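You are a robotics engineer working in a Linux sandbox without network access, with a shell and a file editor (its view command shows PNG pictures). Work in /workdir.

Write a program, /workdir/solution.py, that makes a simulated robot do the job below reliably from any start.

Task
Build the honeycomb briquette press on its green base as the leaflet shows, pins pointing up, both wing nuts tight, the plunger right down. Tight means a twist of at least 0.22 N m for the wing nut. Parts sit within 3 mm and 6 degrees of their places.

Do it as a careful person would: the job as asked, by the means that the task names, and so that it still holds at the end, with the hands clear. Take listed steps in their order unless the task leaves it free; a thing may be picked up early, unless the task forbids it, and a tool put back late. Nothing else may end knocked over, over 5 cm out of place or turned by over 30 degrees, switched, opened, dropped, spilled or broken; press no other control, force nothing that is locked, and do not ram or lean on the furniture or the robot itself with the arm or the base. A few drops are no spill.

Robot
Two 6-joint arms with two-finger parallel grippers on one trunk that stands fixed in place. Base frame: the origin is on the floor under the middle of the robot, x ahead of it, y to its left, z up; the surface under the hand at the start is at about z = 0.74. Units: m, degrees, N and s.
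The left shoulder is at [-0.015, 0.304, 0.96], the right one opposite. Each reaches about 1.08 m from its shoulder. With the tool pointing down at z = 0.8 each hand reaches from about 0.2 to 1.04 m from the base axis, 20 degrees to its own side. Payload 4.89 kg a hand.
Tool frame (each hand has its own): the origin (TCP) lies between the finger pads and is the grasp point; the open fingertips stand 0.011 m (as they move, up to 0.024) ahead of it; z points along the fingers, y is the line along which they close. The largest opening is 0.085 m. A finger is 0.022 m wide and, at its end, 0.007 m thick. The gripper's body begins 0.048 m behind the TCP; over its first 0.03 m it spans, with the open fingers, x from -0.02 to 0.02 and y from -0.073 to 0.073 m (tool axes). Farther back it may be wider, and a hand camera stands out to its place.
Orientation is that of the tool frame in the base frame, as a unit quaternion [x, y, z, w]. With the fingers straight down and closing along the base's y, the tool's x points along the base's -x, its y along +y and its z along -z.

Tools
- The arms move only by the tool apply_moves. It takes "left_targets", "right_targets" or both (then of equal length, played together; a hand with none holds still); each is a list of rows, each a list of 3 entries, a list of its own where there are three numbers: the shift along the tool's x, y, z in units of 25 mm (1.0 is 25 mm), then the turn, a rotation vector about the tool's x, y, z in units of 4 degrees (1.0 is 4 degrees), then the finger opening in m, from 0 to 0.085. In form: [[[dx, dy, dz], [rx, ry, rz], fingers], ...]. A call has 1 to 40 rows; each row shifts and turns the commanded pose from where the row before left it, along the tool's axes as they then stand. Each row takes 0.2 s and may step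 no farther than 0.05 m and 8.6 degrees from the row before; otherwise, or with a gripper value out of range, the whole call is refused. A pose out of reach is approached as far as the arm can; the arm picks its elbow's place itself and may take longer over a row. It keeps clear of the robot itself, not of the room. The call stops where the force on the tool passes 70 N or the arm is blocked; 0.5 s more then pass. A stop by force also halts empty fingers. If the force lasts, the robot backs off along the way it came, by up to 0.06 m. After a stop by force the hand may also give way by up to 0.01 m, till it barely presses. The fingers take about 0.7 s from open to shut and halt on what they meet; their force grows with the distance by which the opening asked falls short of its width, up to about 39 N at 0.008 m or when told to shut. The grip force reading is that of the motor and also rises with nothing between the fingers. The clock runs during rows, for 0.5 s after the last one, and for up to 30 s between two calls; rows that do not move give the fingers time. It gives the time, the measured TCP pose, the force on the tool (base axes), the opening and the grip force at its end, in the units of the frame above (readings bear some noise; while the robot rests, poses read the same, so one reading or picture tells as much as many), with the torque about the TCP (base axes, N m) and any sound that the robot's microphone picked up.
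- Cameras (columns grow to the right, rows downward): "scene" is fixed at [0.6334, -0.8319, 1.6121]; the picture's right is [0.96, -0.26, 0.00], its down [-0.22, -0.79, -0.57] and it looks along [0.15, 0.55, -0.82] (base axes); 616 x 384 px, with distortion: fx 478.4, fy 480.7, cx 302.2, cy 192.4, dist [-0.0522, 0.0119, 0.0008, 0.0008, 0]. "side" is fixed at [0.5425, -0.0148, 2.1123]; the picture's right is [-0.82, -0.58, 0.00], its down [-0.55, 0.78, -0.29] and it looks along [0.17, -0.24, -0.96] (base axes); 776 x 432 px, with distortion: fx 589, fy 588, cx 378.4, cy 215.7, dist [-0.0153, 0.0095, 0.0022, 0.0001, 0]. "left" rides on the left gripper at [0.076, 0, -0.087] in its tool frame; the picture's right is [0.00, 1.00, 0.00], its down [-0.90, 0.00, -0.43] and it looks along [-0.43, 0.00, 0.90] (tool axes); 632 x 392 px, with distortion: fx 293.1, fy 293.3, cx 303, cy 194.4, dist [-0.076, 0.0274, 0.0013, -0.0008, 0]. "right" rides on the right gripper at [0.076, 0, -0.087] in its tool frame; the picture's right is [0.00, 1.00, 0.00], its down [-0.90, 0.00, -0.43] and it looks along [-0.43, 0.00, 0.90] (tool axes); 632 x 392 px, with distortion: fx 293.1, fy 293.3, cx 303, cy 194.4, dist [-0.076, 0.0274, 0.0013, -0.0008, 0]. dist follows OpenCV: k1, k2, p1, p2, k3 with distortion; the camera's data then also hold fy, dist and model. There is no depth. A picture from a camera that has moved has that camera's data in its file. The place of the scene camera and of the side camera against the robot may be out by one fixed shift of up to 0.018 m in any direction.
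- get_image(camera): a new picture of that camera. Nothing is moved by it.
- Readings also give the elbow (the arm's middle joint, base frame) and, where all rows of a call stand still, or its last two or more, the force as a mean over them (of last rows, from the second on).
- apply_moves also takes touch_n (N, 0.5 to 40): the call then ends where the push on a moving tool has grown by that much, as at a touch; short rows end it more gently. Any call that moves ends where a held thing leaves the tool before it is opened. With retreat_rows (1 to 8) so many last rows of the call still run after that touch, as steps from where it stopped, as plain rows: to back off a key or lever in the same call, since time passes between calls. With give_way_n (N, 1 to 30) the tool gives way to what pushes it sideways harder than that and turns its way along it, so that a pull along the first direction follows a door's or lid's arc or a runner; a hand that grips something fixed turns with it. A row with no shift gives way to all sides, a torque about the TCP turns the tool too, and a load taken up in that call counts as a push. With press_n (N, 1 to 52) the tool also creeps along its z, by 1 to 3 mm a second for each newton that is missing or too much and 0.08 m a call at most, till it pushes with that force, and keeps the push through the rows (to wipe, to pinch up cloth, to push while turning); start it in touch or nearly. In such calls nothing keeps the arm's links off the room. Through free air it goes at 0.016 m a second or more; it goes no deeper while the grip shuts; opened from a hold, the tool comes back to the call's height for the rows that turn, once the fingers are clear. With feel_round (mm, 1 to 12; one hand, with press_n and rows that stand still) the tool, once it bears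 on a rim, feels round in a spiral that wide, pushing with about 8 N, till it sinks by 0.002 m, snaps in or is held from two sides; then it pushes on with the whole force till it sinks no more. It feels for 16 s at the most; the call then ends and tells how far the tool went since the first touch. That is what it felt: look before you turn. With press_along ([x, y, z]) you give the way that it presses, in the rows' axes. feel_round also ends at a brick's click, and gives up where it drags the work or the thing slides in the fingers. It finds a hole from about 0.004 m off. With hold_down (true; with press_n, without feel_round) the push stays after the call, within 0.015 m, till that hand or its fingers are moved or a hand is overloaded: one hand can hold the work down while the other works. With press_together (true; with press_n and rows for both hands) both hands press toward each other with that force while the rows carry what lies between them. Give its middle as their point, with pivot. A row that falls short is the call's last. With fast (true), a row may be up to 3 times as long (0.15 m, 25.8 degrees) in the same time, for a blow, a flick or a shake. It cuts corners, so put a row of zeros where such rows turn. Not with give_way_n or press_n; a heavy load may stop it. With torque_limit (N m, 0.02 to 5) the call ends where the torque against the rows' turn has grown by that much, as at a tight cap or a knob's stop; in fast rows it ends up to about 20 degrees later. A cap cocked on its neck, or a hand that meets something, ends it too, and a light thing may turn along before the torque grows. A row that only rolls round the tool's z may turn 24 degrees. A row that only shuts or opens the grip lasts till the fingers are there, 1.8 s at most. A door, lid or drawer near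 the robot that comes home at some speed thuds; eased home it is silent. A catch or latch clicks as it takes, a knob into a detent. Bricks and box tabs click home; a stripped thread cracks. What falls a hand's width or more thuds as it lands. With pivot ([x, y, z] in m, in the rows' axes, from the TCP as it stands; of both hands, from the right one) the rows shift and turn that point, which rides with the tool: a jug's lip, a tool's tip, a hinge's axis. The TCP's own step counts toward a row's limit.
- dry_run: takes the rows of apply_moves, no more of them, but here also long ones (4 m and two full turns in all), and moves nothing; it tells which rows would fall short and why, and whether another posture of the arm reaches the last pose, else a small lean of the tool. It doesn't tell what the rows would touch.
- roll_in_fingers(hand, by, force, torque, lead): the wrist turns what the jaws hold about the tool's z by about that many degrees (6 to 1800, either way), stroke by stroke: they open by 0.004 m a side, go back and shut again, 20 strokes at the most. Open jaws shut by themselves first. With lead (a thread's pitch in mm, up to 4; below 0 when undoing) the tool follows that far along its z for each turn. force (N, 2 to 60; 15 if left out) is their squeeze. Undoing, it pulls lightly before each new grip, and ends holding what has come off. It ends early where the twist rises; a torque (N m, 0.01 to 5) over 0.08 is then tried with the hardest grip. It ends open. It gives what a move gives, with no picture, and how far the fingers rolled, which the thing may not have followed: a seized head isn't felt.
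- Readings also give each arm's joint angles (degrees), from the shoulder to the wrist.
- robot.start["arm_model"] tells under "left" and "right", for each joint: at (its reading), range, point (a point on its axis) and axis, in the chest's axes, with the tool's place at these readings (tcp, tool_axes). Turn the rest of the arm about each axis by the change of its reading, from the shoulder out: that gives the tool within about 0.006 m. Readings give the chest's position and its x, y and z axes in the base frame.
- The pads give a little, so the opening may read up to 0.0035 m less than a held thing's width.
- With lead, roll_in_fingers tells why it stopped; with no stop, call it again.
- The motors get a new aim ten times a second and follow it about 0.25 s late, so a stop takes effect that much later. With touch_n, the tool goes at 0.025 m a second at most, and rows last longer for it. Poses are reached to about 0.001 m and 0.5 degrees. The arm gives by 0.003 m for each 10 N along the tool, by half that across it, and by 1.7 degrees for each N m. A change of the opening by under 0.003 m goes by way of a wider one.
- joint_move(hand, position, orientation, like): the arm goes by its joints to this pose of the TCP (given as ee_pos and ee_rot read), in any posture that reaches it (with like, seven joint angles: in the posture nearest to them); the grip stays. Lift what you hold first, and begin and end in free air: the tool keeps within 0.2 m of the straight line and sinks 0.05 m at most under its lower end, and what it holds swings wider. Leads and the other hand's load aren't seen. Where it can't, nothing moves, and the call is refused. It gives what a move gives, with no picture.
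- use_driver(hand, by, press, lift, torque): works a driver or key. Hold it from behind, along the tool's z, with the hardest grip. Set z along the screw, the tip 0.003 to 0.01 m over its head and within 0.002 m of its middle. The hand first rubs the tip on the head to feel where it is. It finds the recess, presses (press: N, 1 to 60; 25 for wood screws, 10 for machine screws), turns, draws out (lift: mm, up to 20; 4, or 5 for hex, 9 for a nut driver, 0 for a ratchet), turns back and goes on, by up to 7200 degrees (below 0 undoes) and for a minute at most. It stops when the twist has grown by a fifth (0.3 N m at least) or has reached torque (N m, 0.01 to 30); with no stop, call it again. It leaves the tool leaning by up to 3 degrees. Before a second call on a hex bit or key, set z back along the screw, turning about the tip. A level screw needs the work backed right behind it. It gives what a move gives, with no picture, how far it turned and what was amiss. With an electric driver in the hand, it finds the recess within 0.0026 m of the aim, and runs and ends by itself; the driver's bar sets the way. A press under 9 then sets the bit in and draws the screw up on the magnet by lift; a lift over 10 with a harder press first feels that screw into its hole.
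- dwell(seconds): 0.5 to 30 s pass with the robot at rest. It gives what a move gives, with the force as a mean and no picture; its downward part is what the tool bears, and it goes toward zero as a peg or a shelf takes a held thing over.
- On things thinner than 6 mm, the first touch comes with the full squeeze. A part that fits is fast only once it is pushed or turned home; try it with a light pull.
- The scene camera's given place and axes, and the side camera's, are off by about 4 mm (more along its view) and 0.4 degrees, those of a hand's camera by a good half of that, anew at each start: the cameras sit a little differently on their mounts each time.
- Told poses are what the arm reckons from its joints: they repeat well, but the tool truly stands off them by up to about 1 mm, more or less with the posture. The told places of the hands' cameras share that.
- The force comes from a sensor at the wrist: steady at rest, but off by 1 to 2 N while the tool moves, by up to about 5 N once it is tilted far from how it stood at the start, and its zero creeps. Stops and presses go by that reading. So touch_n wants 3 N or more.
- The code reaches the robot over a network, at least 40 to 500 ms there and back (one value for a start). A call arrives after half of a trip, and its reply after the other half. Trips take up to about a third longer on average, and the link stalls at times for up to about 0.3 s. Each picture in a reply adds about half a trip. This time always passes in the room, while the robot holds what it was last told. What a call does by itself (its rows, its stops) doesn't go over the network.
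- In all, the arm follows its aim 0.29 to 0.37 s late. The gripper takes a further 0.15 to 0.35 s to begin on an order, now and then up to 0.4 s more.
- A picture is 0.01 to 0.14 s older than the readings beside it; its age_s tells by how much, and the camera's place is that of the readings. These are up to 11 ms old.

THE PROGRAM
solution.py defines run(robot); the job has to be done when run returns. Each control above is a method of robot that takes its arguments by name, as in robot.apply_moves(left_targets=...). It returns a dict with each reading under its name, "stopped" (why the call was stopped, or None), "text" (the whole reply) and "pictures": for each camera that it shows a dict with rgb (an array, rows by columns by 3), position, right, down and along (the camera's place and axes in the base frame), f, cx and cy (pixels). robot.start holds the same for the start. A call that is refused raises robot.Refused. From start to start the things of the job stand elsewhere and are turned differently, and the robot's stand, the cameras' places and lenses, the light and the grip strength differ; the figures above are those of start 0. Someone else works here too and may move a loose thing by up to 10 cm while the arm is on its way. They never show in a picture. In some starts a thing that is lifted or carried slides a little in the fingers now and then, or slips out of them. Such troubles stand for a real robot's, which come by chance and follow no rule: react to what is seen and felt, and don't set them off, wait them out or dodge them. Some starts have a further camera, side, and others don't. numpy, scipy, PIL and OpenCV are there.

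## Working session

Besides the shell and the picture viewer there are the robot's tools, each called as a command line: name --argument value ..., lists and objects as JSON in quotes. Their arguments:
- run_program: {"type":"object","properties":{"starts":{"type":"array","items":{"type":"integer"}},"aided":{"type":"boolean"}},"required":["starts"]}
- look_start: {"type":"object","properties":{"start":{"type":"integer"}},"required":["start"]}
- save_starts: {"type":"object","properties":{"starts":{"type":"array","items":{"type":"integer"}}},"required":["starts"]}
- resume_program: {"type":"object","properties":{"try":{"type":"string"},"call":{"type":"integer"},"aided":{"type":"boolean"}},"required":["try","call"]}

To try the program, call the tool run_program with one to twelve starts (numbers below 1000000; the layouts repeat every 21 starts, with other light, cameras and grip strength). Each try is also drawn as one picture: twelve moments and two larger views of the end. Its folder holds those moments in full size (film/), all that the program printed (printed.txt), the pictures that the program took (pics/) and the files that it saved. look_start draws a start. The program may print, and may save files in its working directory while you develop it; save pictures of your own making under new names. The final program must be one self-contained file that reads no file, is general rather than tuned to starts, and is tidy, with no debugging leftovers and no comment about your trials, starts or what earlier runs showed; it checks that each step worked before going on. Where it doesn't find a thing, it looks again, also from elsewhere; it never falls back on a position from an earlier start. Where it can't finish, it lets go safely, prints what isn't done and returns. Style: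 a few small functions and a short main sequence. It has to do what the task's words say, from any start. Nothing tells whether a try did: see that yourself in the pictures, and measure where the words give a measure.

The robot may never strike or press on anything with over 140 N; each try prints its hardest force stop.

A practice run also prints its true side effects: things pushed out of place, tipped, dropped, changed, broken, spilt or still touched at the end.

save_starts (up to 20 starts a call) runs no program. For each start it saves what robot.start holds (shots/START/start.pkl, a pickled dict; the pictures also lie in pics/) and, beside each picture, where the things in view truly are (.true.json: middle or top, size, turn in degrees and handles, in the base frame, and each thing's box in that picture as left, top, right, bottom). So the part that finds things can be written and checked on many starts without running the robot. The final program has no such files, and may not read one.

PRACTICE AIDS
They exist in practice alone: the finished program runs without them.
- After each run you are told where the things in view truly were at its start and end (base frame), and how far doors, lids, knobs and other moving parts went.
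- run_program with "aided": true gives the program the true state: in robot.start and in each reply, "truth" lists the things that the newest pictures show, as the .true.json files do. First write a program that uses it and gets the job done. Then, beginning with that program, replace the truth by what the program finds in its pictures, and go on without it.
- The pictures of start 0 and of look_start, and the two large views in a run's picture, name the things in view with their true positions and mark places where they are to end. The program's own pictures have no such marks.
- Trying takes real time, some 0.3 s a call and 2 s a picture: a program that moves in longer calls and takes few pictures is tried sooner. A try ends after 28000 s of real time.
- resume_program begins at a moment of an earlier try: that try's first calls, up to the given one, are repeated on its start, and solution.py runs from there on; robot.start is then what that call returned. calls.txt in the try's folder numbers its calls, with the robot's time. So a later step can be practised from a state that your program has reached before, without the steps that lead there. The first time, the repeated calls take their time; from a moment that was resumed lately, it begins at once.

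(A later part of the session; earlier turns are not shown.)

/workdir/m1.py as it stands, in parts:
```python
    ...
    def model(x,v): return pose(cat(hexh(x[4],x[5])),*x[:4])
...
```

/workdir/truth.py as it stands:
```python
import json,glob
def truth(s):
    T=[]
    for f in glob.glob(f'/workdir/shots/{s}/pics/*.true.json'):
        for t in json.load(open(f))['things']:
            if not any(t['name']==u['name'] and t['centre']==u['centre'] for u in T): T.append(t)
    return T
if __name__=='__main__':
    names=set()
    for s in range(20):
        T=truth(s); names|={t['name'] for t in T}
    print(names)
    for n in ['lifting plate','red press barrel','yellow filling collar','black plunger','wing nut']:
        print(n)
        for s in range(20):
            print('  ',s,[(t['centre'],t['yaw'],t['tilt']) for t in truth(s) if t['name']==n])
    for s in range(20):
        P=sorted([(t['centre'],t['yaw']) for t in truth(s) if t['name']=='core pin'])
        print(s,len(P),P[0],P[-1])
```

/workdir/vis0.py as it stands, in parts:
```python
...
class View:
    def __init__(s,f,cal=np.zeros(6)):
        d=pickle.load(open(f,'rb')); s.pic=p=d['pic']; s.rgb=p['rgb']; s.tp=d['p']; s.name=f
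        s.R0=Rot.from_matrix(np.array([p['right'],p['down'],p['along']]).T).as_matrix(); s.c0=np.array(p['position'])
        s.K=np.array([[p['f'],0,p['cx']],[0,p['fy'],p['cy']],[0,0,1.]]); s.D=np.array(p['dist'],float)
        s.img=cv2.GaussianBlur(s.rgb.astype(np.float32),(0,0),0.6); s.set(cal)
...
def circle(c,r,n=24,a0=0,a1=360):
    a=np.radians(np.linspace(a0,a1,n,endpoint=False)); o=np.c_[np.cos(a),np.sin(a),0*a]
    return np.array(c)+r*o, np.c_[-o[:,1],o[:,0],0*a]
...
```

View /workdir/v/a.png

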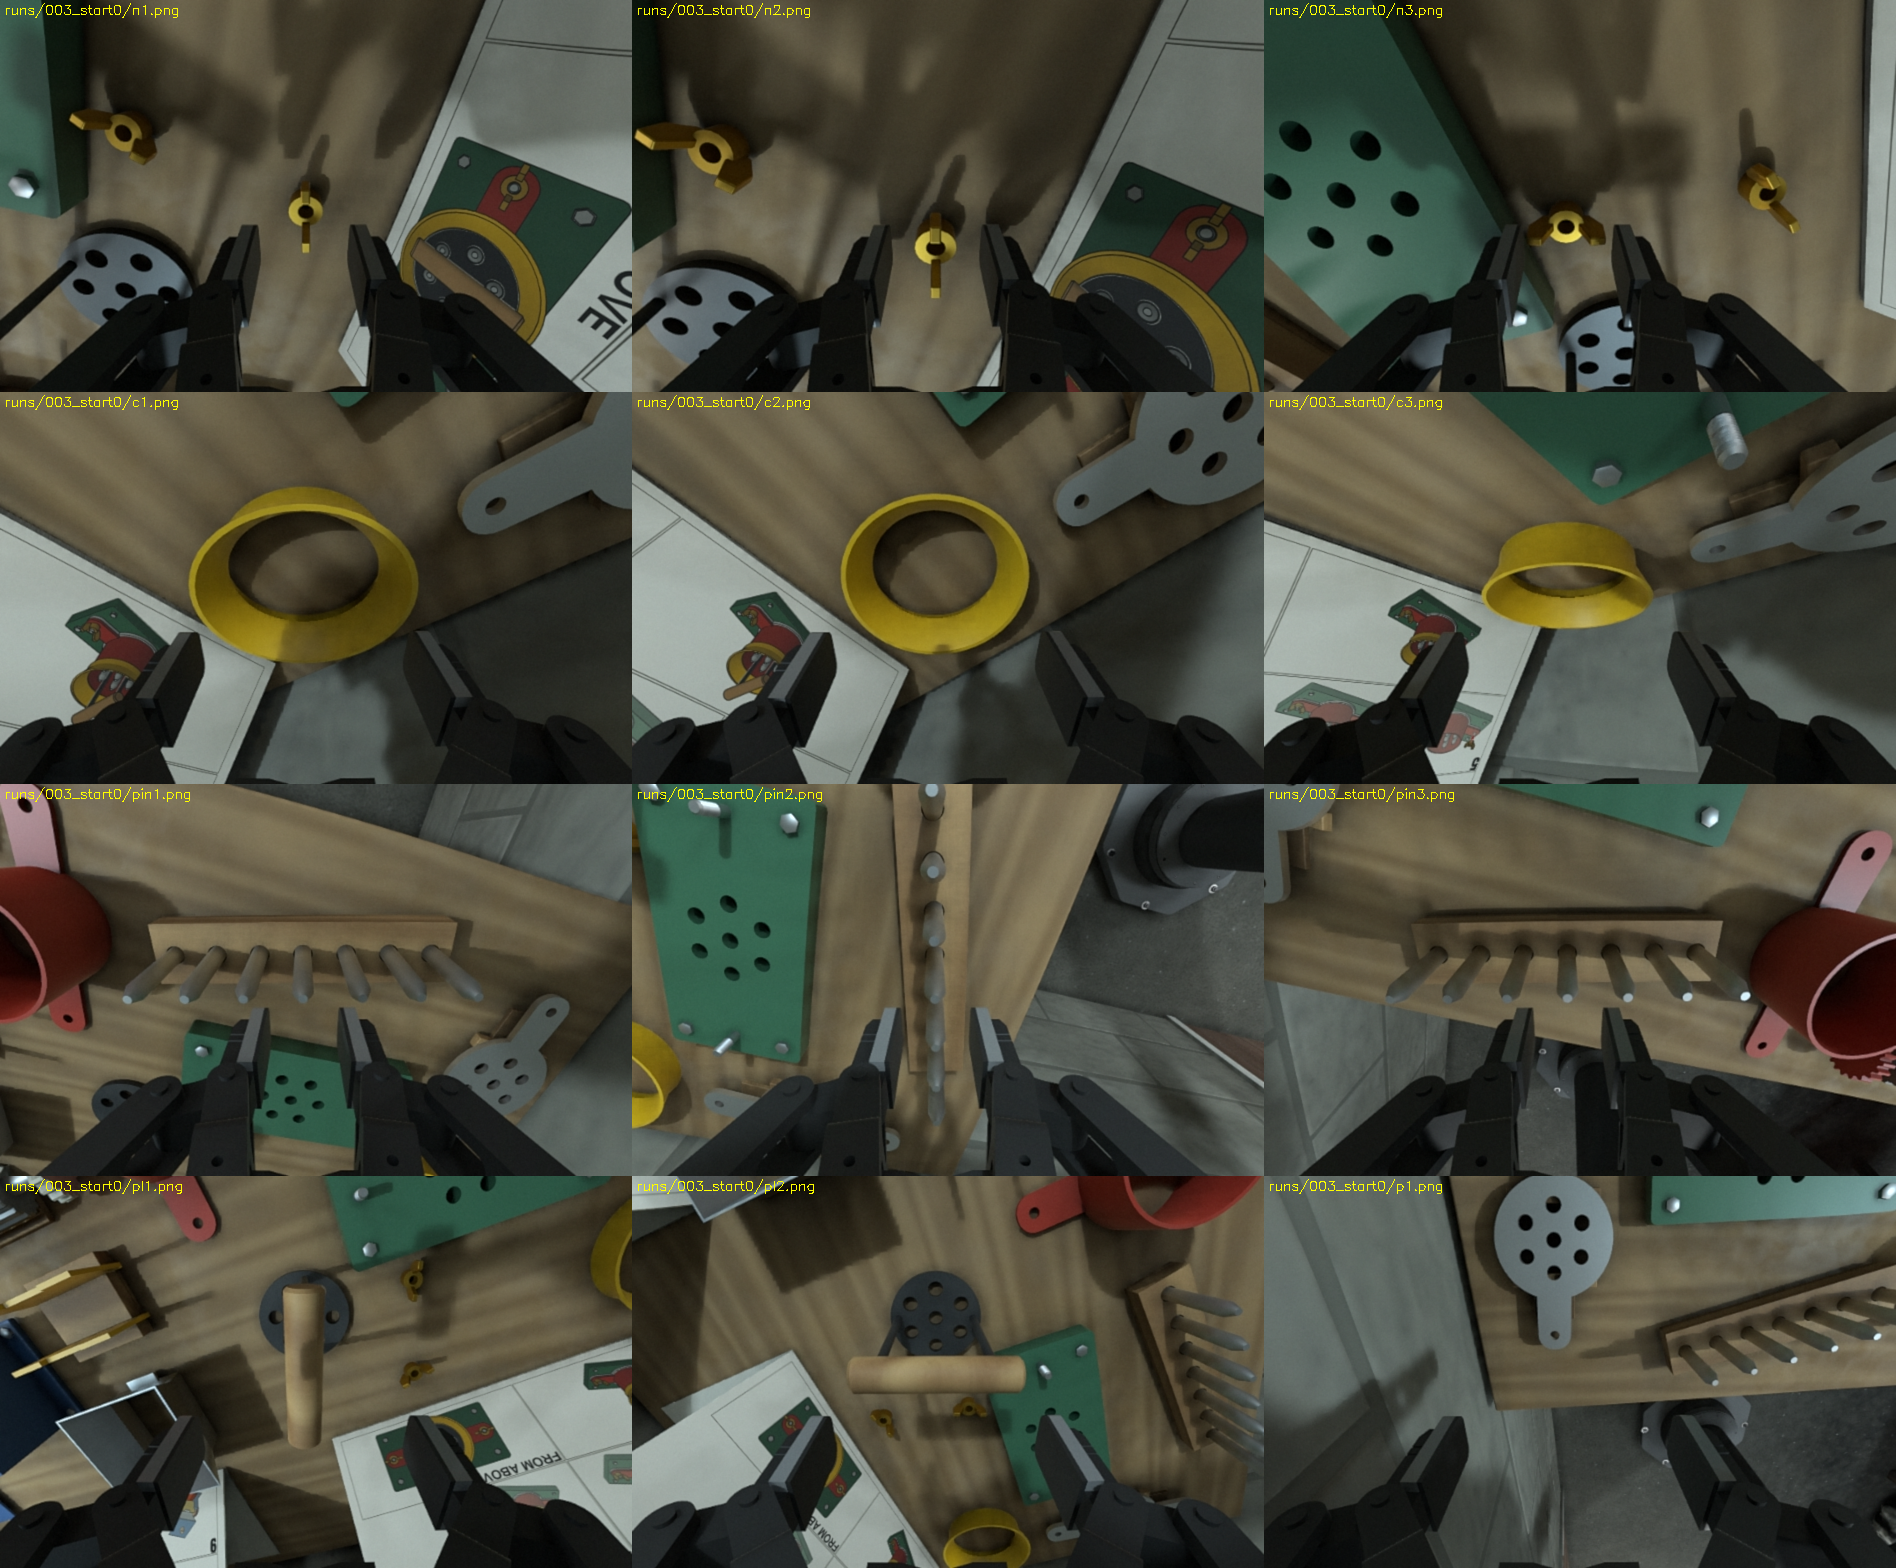

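```bash
mkdir -p /workdir/src && cd /workdir && cat > src/a_geom.py <<'E'
"""Builds the honeycomb briquette press with the right arm and its hand camera.

Every part has a wire model. It is found by colour, matched by its edges, looked at
again just before it is gripped, measured in the hand, set down by touch and checked.
Poses are 4 x 4 matrices in the robot's base frame; lengths are in m, angles in degrees.
"""
from dataclasses import dataclass, field

import cv2
import numpy as np
from scipy.ndimage import maximum_filter
from scipy.spatial.transform import Rotation


class Trouble(Exception):
    """A step did not work."""


# ---------------------------------------------------------------- geometry

def pose(x=0.0, y=0.0, z=0.0, yaw=0.0):
    return twist([x, y, z, 0, 0, yaw])


def twist(values):
    """The pose made of a shift and a rotation vector."""
    result = np.eye(4)
    result[:3, :3] = Rotation.from_rotvec(np.radians(values[3:])).as_matrix()
    result[:3, 3] = values[:3]
    return result


def untwist(frame):
    return np.r_[frame[:3, 3], np.degrees(Rotation.from_matrix(frame[:3, :3]).as_rotvec())]


def inverse(frame):
    return np.linalg.inv(frame)


def apply(frame, points):
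    return np.asarray(points) @ frame[:3, :3].T + frame[:3, 3]


def raised(frame, height):
    return pose(z=height) @ frame


def heading(vector):
    return np.degrees(np.arctan2(vector[1], vector[0]))


def yaw_of(frame):
    return heading(frame[:3, 0])


def tilt_of(frame):
    return np.degrees(np.arccos(np.clip(frame[2, 2], -1, 1)))


def wrap(angle, period=360):
    return (angle + period / 2) % period - period / 2


def unit(vectors):
    return vectors / (np.linalg.norm(vectors, axis=-1, keepdims=True) + 1e-12)


def polar(radius, angle, z=0.0):
    angle = np.radians(angle)
    return np.stack(np.broadcast_arrays(radius * np.cos(angle), radius * np.sin(angle), z), -1)


def apart(first, second):
    """Level distance between two poses."""
    return np.linalg.norm(first[:2, 3] - second[:2, 3])

E
cat > src/b_parts.py <<'E'

# ---------------------------------------------------------------- the parts

def arc(centre, radius, count, start=0, end=360):
    """Edge points with their directions, six numbers each."""
    angles = start + (np.arange(count) + 0.5) * (end - start) / count
    return np.c_[centre + polar(radius, angles), polar(1, angles + 90)]


def line(start, end, count):
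    start, end = np.array(start, float), np.array(end, float)
    share = (np.arange(count)[:, None] + 0.5) / count
    return np.c_[start + share * (end - start), np.tile(unit(end - start), (count, 1))]


def both_ends(*edges):
    """The edges together with their copy half a turn round."""
    edges = np.vstack(edges)
    return np.vstack([edges, edges * [-1, -1, 1, -1, -1, 1]])


def honeycomb(radius, z):
    return np.vstack([arc(hole + [0, 0, z], radius, 12) for hole in HOLES])


def ears(z, hole):
    return both_ends(arc([STUD, 0, z], hole, 14), arc([0.087, 0, z], 0.016, 10, -90, 90),
                     *[line([0.054, y, z], [0.087, y, z], 6) for y in (-0.016, 0.016)])


def wings():
    outline = [(0.0065, 0.013), (0.012, 0.024), (0.017, 0.024), (0.018, 0.014)]
    return both_ends(*[line([a[0], y, a[1]], [b[0], y, b[1]], 4)
                       for a, b in zip(outline, outline[1:]) for y in (-0.00175, 0.00175)])


@dataclass
class Part:
    """A part's shape about the middle of its foot, and its colour."""
    name: str
    edges: np.ndarray
    period: float                               # it looks the same after this turn; 0 if round
    colour: tuple = ()                          # ranges of log(R/G) and log(G/B)
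    patch: tuple = ()                           # radii with and without that colour, and their height
    rods: list = field(default_factory=list)    # round bodies: both ends, the radius at each
    rest: float = 0.0                           # height of the foot above the table, as laid out

    def outline(self, eye):
        """The edges that can be seen from eye, the flanks of the round bodies among them."""
        edges = [self.edges]
        for start, end, first, last in self.rods:
            start, end = np.array(start), np.array(end)
            axis = unit(end - start)
            toward = eye - start - (eye - start) @ axis * axis
            sine = min(first / (np.linalg.norm(toward) + 1e-9), 1.0)
            for side in (-1, 1):
                out = unit(toward) * sine + side * np.cross(axis, unit(toward)) * np.sqrt(1 - sine ** 2)
                edges.append(line(start + first * out, end + last * out, 2 + int((end - start) @ axis / 0.006)))
        edges = np.vstack(edges)
        rays = edges[:, None, :3] + unit(eye - edges[:, None, :3]) * np.arange(0.003, 0.16, 0.004)[:, None]
        for start, end, first, last in self.rods:
            span = np.subtract(end, start)
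            share = (rays - start) @ span / (span @ span)
            off = np.linalg.norm(rays - start - share[..., None] * span, axis=-1)
            seen = ~((share > 0) & (share < 1) & (off < 0.93 * (first + share * (last - first)))).any(1)
            edges, rays = edges[seen], rays[seen]
        return edges


STUD = 0.088                                    # the studs' distance from the middle of the base
HOLES = np.vstack([[0, 0, 0], polar(0.028, np.arange(0, 360, 60))])
BASE_HEIGHT = 0.022
GREY = ((-0.3, 0.07), (-0.25, 0.08))
YELLOW = ((-0.05, 0.5), (0.6, 4))

BASE = Part("base", np.vstack([honeycomb(0.0065, 0), both_ends(
    line([-0.1, 0.057, 0], [0.1, 0.057, 0], 16), line([0.107, -0.05, 0], [0.107, 0.05, 0], 8))]),
    180, ((-2, -0.25), (0, 0.5)), (0.045, 0.125, 0), rest=BASE_HEIGHT)
PLATE = Part("lifting plate", np.vstack([honeycomb(0.007, 0.006), ears(0.006, 0.005), both_ends(
    arc([0, 0, 0.006], 0.052, 20, 22, 158))]), 180, GREY, (0.043, 0.064, 0.006), rest=0.014)
PIN = Part("pin", arc([0, 0, 0.086], 0.003, 14), 0, rest=0.006,
           rods=[([0, 0, 0.02], [0, 0, 0.074], 0.006, 0.006), ([0, 0, 0.074], [0, 0, 0.086], 0.006, 0.003)])
BARREL = Part("barrel", np.vstack([arc([0, 0, 0.07], 0.048, 40), arc([0, 0, 0.07], 0.045, 40), ears(0.005, 0.0048)]),
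              180, ((0.35, 3), (-0.3, 0.6)), (0.04, 0.075, 0.06), [([0, 0, 0.005], [0, 0, 0.069], 0.048, 0.048)])
NUT = Part("wing nut", np.vstack([wings(), both_ends(
    arc([0, 0, 0.011], 0.004, 8, 0, 180), arc([0, 0, 0.011], 0.0088, 8, 25, 155))]),
    180, YELLOW, (0.006, 0.028, 0.009))
COLLAR = Part("collar", np.vstack([arc([0, 0, 0.034], 0.062, 60), arc([0, 0, 0.012], 0.045, 30)]),
              0, YELLOW, (0.055, 0.078, 0.026))
PLUNGER = Part("plunger", np.vstack([honeycomb(0.0072, 0.006), arc([0, 0, 0.006], 0.044, 36)]),
               180, GREY, (0.039, 0.056, 0.006),
               [([0, -0.05, 0.132], [0, 0.05, 0.132], 0.011, 0.011)]
               + [([0, y, 0.006], [0, y, 0.122], 0.003, 0.003) for y in (-0.037, 0.037)])

E
cat > src/c_vision.py <<'E'

# ---------------------------------------------------------------- seeing

def sample(image, pixels, method=cv2.INTER_LINEAR):
    """The image at a two-dimensional array of pixel places; zero outside."""
    return cv2.remap(image, pixels.astype(np.float32), None, method)


class View:
    """A picture with its camera. mount corrects the told place of the camera."""

    def __init__(self, picture, mount=np.eye(4)):
        self.told = np.eye(4)
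        self.told[:3] = np.array([picture[key] for key in ("right", "down", "along", "position")]).T
        self.mount = mount
        self.focal = np.array([picture["f"], picture.get("fy", picture["f"])])
        self.middle = np.array([picture["cx"], picture["cy"]])
        self.lens = picture.get("dist", [0] * 5)
        rgb = picture["rgb"].astype(np.float32)
        self.light = cv2.GaussianBlur((rgb / 255) ** 2, (0, 0), 0.7)
        logs = np.log(cv2.GaussianBlur(rgb, (0, 0), 0.9) + 4)
        self.tint = -np.diff(logs, axis=2)
        across, down = (cv2.Sobel(logs, cv2.CV_32F, *order, scale=1 / 8) for order in ((1, 0), (0, 1)))
        doubled = np.dstack([(across ** 2 - down ** 2).sum(2), (2 * across * down).sum(2)])
        self.grain = cv2.GaussianBlur(doubled / ((across ** 2 + down ** 2).sum(2)[..., None] + 0.003), (0, 0), 0.8)
        self.free = np.pad(np.ones(np.subtract(rgb.shape[:2], 8), np.float32), 4)

    @property
    def camera(self):
        return self.told @ self.mount

    def project(self, points, camera=None):
        local = apply(inverse(self.camera if camera is None else camera), points)
        x, y = np.moveaxis(np.clip(local[..., :2] / np.maximum(local[..., 2:], 1e-3), -2, 2), -1, 0)
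        k1, k2, p1, p2 = self.lens[:4]
        square = x * x + y * y
        gain = 1 + k1 * square + k2 * square ** 2 + 2 * p1 * y + 2 * p2 * x
        return np.stack([x * gain + p2 * square, y * gain + p1 * square], -1) * self.focal + self.middle

    def hide(self, corners):
        """Leaves out what a convex body covers."""
        cv2.fillConvexPoly(self.free, cv2.convexHull(self.project(corners).round().astype(np.int32)), 0)
        self.grain *= self.free[..., None]

    def matches(self, colour):
        """How well each pixel has the colour, from 0 to 1."""
        low, high = np.array(colour, np.float32).T
        return np.clip(np.minimum(self.tint - low, high - self.tint).min(2) / 0.08 + 0.5, 0, 1) * self.free

    def outline(self, part, place):
        """The part's edges in sight: their points on the part, their pixels and their normals there."""
        edges = part.outline(apply(inverse(place), self.camera[:3, 3]))
        pixels = self.project(apply(place, edges[:, :3]))
        along = unit(self.project(apply(place, edges[:, :3] + 1e-4 * edges[:, 3:])) - pixels)
        seen = sample(self.free, pixels[None])[0] > 0.99
        return edges[seen, :3], pixels[seen], along[seen, ::-1] * [1, -1]

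    def nearest_edges(self, pixels, normals, reach):
        """The picture's edges next to these pixels, along the normals, and a weight for each."""
        steps = np.arange(-reach - 1, reach + 1.01, 0.25)
        profile = sample(self.light, pixels[:, None] + steps[:, None] * normals[:, None], cv2.INTER_CUBIC)
        slope = np.linalg.norm((profile[:, 4:] - profile[:, :-4]) / (profile.mean(1, keepdims=True) + 0.004), axis=2)
        before, here, after, steps = slope[:, :-2], slope[:, 1:-1], slope[:, 2:], steps[3:-3]
        peaks = np.sqrt(here) * (here >= before) * (here > after) * np.exp(-0.5 * (steps / reach) ** 2)
        best = np.arange(len(pixels)), peaks.argmax(1)
        fine = (before - after)[best] / np.minimum((before - 2 * here + after)[best], -1e-6) / 8
        weight = np.clip(here[best] / 0.25, 0, 1) ** 2 * (peaks[best] > 0)
        return pixels + normals * (steps[best[1]] + np.clip(fine, -0.25, 0.25))[:, None], weight


def agreement(views, part, place, shifts=np.zeros((1, 2))):
    """How well the pictures show the part's edges, from -1 to 1, for each level shift of place."""
    total, count = np.zeros(len(shifts)), 0
    for view in views:
        points, pixels, normals = view.outline(part, place)
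        if len(points):
            flow = [view.project(apply(place, points) + step) - pixels for step in 0.001 * np.eye(3)[:2]]
            grain = sample(view.grain, pixels + np.tensordot(shifts / 0.001, flow, 1))
            doubled = np.c_[normals[:, 0] ** 2 - normals[:, 1] ** 2, 2 * normals.prod(1)]
            total += grain.reshape(len(shifts), -1) @ doubled.ravel()
            count += len(points)
    return total / max(count, len(part.edges) * (0.3 + 0.2 * len(views)))


def square_grid(reach, step):
    steps = np.arange(-round(reach / step), round(reach / step) + 1) * step
    return np.stack(np.meshgrid(steps, steps), -1)


def search(views, part, place, reach, swing):
    """The best match within reach of place and within swing of its yaw."""
    shifts = square_grid(reach, 0.0015).reshape(-1, 2)
    step = min(0.2 / np.linalg.norm(part.edges[:, :2], axis=1).max(), 10)
    turns = np.linspace(-swing, swing, 2 * int(swing / step + 0.5) + 1) if part.period else [0]
    scores = np.array([agreement(views, part, place @ pose(yaw=turn), shifts) for turn in turns])
    turn, shift = np.unravel_index(scores.argmax(), scores.shape)
    return pose(*shifts[shift]) @ place @ pose(yaw=turns[turn])


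ON_TABLE = [0.01, 0.01, 0, 0, 0, 5]


def fit(views, part, place, play=ON_TABLE, frame=None, mount_play=[0] * 6, reaches=(4, 2.5, 1.5, 1.5)):
    """Draws the part onto the pictures' edges. play is how far it may be off along and about
    the axes of frame; with mount_play, the camera's mount is corrected along with it."""
    frame = place if frame is None else frame
    scale, mount = np.r_[play, mount_play], views[0].mount
    basis = np.diag(scale)[scale > 0]
    state = np.zeros(len(basis))

    def unpack(state):
        change = state @ basis
        return frame @ twist(change[:6]) @ inverse(frame) @ place, mount @ twist(change[6:])

    def misses(state, found):
        where, mounted = unpack(state)
        return np.concatenate([((view.project(apply(where, points), view.told @ mounted) - edges) * normals).sum(1)
                               for view, points, normals, edges, _ in found])

    for reach in reaches:
        outlines = [(view, *view.outline(part, unpack(state)[0])) for view in views]
        found = [(view, points, normals, *view.nearest_edges(pixels, normals, reach))
                 for view, points, pixels, normals in outlines if len(points)]
        if not found:
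            break
        miss = misses(state, found)
        slopes = np.array([(misses(state + 0.01 * e, found) - miss) / 0.01 for e in np.eye(len(state))]).T
        step = 0 * state
        for _ in range(8):
            weight = np.concatenate([item[-1] for item in found]) / (1 + ((miss + slopes @ step) * 4 / reach) ** 2)
            step = -np.linalg.solve(slopes.T * weight @ slopes + np.eye(len(state)), slopes.T * weight @ miss + state)
        state = state + step
        for view in views:
            view.mount = unpack(state)[1]
    return unpack(state)[0]


def peaks(scores, points, size, count):
    """The points with the highest local maxima of the scores."""
    tops = (scores == maximum_filter(scores, size)) & (scores > 0.1)
    return points[tops][np.argsort(-scores[tops])[:count]]


def colour_spots(views, part, place, reach, count):
    """Places around place, at its height, where the pictures have a patch of the part's colour."""
    inner, outer, height = part.patch
    cells = square_grid(reach, 0.003) + place[:2, 3]
    points = np.dstack([cells, np.full(cells.shape[:2], place[2, 3] + height)])
    pixels = [view.project(points) for view in views]
    colour = sum(sample(view.matches(part.colour), at) for view, at in zip(views, pixels))
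    colour /= sum(sample(view.free, at) for view, at in zip(views, pixels)) + 0.5
    radii = np.linalg.norm(square_grid(outer + 0.003, 0.003), axis=2)
    rings = [abs(radii - radius) < 0.003 for radius in (inner, outer)]
    scores = cv2.filter2D(colour, -1, rings[0] / rings[0].sum() - rings[1] / rings[1].sum())
    return [pose(*cell, place[2, 3]) for cell in peaks(scores, cells, 9, count)]


def edge_spots(views, part, place, reach, count):
    """The same for a round part without a colour of its own, by its edges alone."""
    shifts = square_grid(0.02, 0.002)
    tiles = square_grid(reach, 0.042)
    scores = np.block([[agreement(views, part, pose(*tile) @ place, shifts.reshape(-1, 2)).reshape(shifts.shape[:2])
                        for tile in row] for row in tiles])
    cells = square_grid((len(scores) - 1) * 0.001, 0.002) + place[:2, 3]
    return [pose(*cell, place[2, 3]) for cell in peaks(scores, cells, 11, count)]


def find(views, part, place, reach, count=1):
    """Upright parts within reach of place, at its height: (agreement, pose), the best first."""
    results = []
    for spot in (colour_spots if part.colour else edge_spots)(views, part, place, reach, count + 3):
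        spot = fit(views, part, search(views, part, spot, 0.012 if part.colour else 0.002, part.period / 2))
        results.append((agreement(views, part, spot)[0], spot))
    results.sort(key=lambda result: -result[0])
    return [result for k, result in enumerate(results)
            if all(apart(result[1], other) > 0.012 for _, other in results[:k])]


def hide_fingers(view, tool, opening):
    for side in (-1, 1):
        tip = 0.026 - 0.013 * (opening / 0.085) ** 2
        for sections in (((tip, 0.012, 0.009), (tip - 0.007, 0.012, 0.015), (tip - 0.042, 0.013, 0.016)),
                         ((tip - 0.04, 0.015, 0.016), (tip - 0.046, 0.02, 0.03), (-0.07, 0.02, 0.065))):
            view.hide(apply(tool, [[x, side * (opening / 2 + y), z] for z, half, thick in sections
                                   for x in (-half, half) for y in (-0.0005, thick)]))

E
cat > off.py <<'E'
import pickle,time,glob
for f in sorted(glob.glob('/workdir/src/[a-c]_*.py')): exec(compile(open(f).read(),f,'exec'))
from truth import truth
np.set_printoptions(precision=4,suppress=True,linewidth=170)
def load(f,mount=np.eye(4),opening=0.085):
    d=pickle.load(open(f,'rb')); v=View(d['pic'],mount); v.rgb=d['pic']['rgb']
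    T=np.eye(4); T[:3,:3]=Rotation.from_quat(d['q']).as_matrix(); T[:3,3]=d['p']; v.tool=T
    hide_fingers(v,T,d.get('w',opening)); return v
def draw(v,items,z=3,crop=True,pad=15):
    im=cv2.resize(v.rgb[:,:,::-1],None,fx=z,fy=z,interpolation=cv2.INTER_CUBIC); im=(255*(im/255.)**0.7).astype(np.uint8)
    im[...,0]=np.where(cv2.resize(v.free,None,fx=z,fy=z)<0.5,np.minimum(im[...,0].astype(int)+60,255),im[...,0])
    U=np.vstack([v.outline(p,T)[1] for p,T in items]+[np.zeros((0,2))]); U=(U+0.5)*z-0.5
    for u in U: cv2.circle(im,(int(round(u[0])),int(round(u[1]))),1,(255,0,255),-1)
    if not crop or not len(U): return im
    lo=np.maximum(U.min(0)-pad*z,0).astype(int); hi=(U.max(0)+pad*z).astype(int); return im[lo[1]:hi[1],lo[0]:hi[0]]
def tile(ims,out,cols=3,w=620,h=None):
    h=h or w; M=np.zeros(((len(ims)+cols-1)//cols*h,cols*w,3),np.uint8)
    for k,im in enumerate(ims):
        s=min(w/im.shape[1],h/im.shape[0]); im=cv2.resize(im,None,fx=s,fy=s,interpolation=cv2.INTER_AREA)[:h,:w]
        r,c=divmod(k,cols); M[r*h:r*h+im.shape[0],c*w:c*w+im.shape[1]]=im
    cv2.imwrite(out,M)
E
cat > t1.py <<'E'
from off import *
import sys
for s in map(int,sys.argv[1:]):
    V=[load(f'runs/005_start{s}/{n}.pkl') for n in 'h-45 h-135 l-135 l-45 l45 l135 h135 h45'.split()]
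    t=time.time(); T=truth(s)
    r=find(V,BASE,pose(*V[2].tool[:2,3],0.762),0.1); B=r[0][1]
    B=fit(V,BASE,B,mount_play=[.003]*3+[.4]*3,reaches=(6,4,2.5,1.5,1.5))
    print('START',s,'base',[round(q,2) for q,_ in r],agreement(V,BASE,B),untwist(B),untwist(V[0].mount),'%.1fs'%(time.time()-t))
    items=[(BASE,B)]
    for part,name,n in ((PLATE,'lifting plate',1),(PIN,'core pin',7),(BARREL,'red press barrel',1),(NUT,'wing nut',2),(COLLAR,'yellow filling collar',1),(PLUNGER,'black plunger',1)):
        t=time.time(); r=find(V,part,pose(*B[:2,3],0.74+part.rest),0.36,n); out=[]
        for q,P in r[:n]:
            tt=min([u for u in T if u['name']==name],key=lambda u:np.hypot(*(P[:2,3]-u['centre'][:2])))
            out.append('%.2f(%.1f %.1f %.0f)'%(q,*(1e3*(P[:2,3]-tt['centre'][:2])),wrap(yaw_of(P)-tt['yaw'],part.period or 1e-9))); items.append((part,P))
        print('  ',part.name,*out,'| next',[round(q,2) for q,_ in r[n:n+2]],'%.1fs'%(time.time()-t))
    tile([draw(v,items,2,False) for v in V[::2]],'v/a.png',2,948,588)
E
python3 t1.py 0 5
```

```text
START 0 base [np.float64(0.87), np.float64(0.5), np.float64(0.15), np.float64(0.08)] [0.8764] [ 0.8128 -0.3746  0.762   0.      0.     45.017 ] [-0.0002 -0.      0.0005  0.0651  0.0084  0.1732] 3.5s
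   lifting plate 0.82(-0.9 -0.4 -0) | next [np.float64(0.2), np.float64(0.12)] 2.7s
   pin 0.65(-0.8 0.3 -0) 0.64(-0.1 -0.3 -0) 0.64(-157.0 196.9 -0) 0.60(-0.5 -0.2 -0) 0.57(-0.4 0.6 -0) 0.54(-0.2 0.1 0) 0.52(-34.0 -248.8 -0) | next [np.float64(0.52), np.float64(0.45)] 2.6s
   barrel 0.83(-0.4 -0.3 0) | next [np.float64(0.17), np.float64(0.14)] 3.5s
   wing nut 0.50(-0.6 0.3 -1) 0.44(-263.7 -109.5 -74) | next [np.float64(0.43), np.float64(0.41)] 0.6s
   collar 0.87(-0.5 -0.8 0) | next [np.float64(0.3), np.float64(0.3)] 0.2s
   plunger 0.78(-0.7 -0.5 -0) | next [np.float64(0.16), np.float64(0.14)] 3.9s
START 5 base [np.float64(0.84), np.float64(0.49), np.float64(0.18), np.float64(0.17)] [0.8695] [ 0.849  -0.3394  0.762   0.      0.     44.9675] [ 0.0001 -0.001   0.0008 -0.0439  0.0697 -0.0533] 3.3s
   lifting plate 0.81(0.8 0.1 0) | next [np.float64(0.13), np.float64(0.12)] 2.4s
   pin 0.63(0.7 -0.6 -0) 0.59(0.8 -0.5 -0) 0.57(0.4 -0.9 0) 0.53(-163.4 175.1 0) 0.53(-107.0 -274.2 0) 0.48(10.0 -310.7 0) 0.39(-121.1 -371.3 0) | next [np.float64(0.37), np.float64(0.35)] 2.6s
   barrel 0.81(0.4 -0.3 -0) | next [np.float64(0.17), np.float64(0.12)] 4.2s
   wing nut 0.53(0.7 -0.9 0) 0.45(-289.3 -83.4 11) | next [np.float64(0.39), np.float64(0.37)] 0.6s
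   collar 0.84(1.4 -0.8 0) | next [np.float64(0.24), np.float64(0.19)] 0.2s
   plunger 0.74(0.3 -0.8 1) | next [np.float64(0.19), np.float64(0.14)] 4.2s
```

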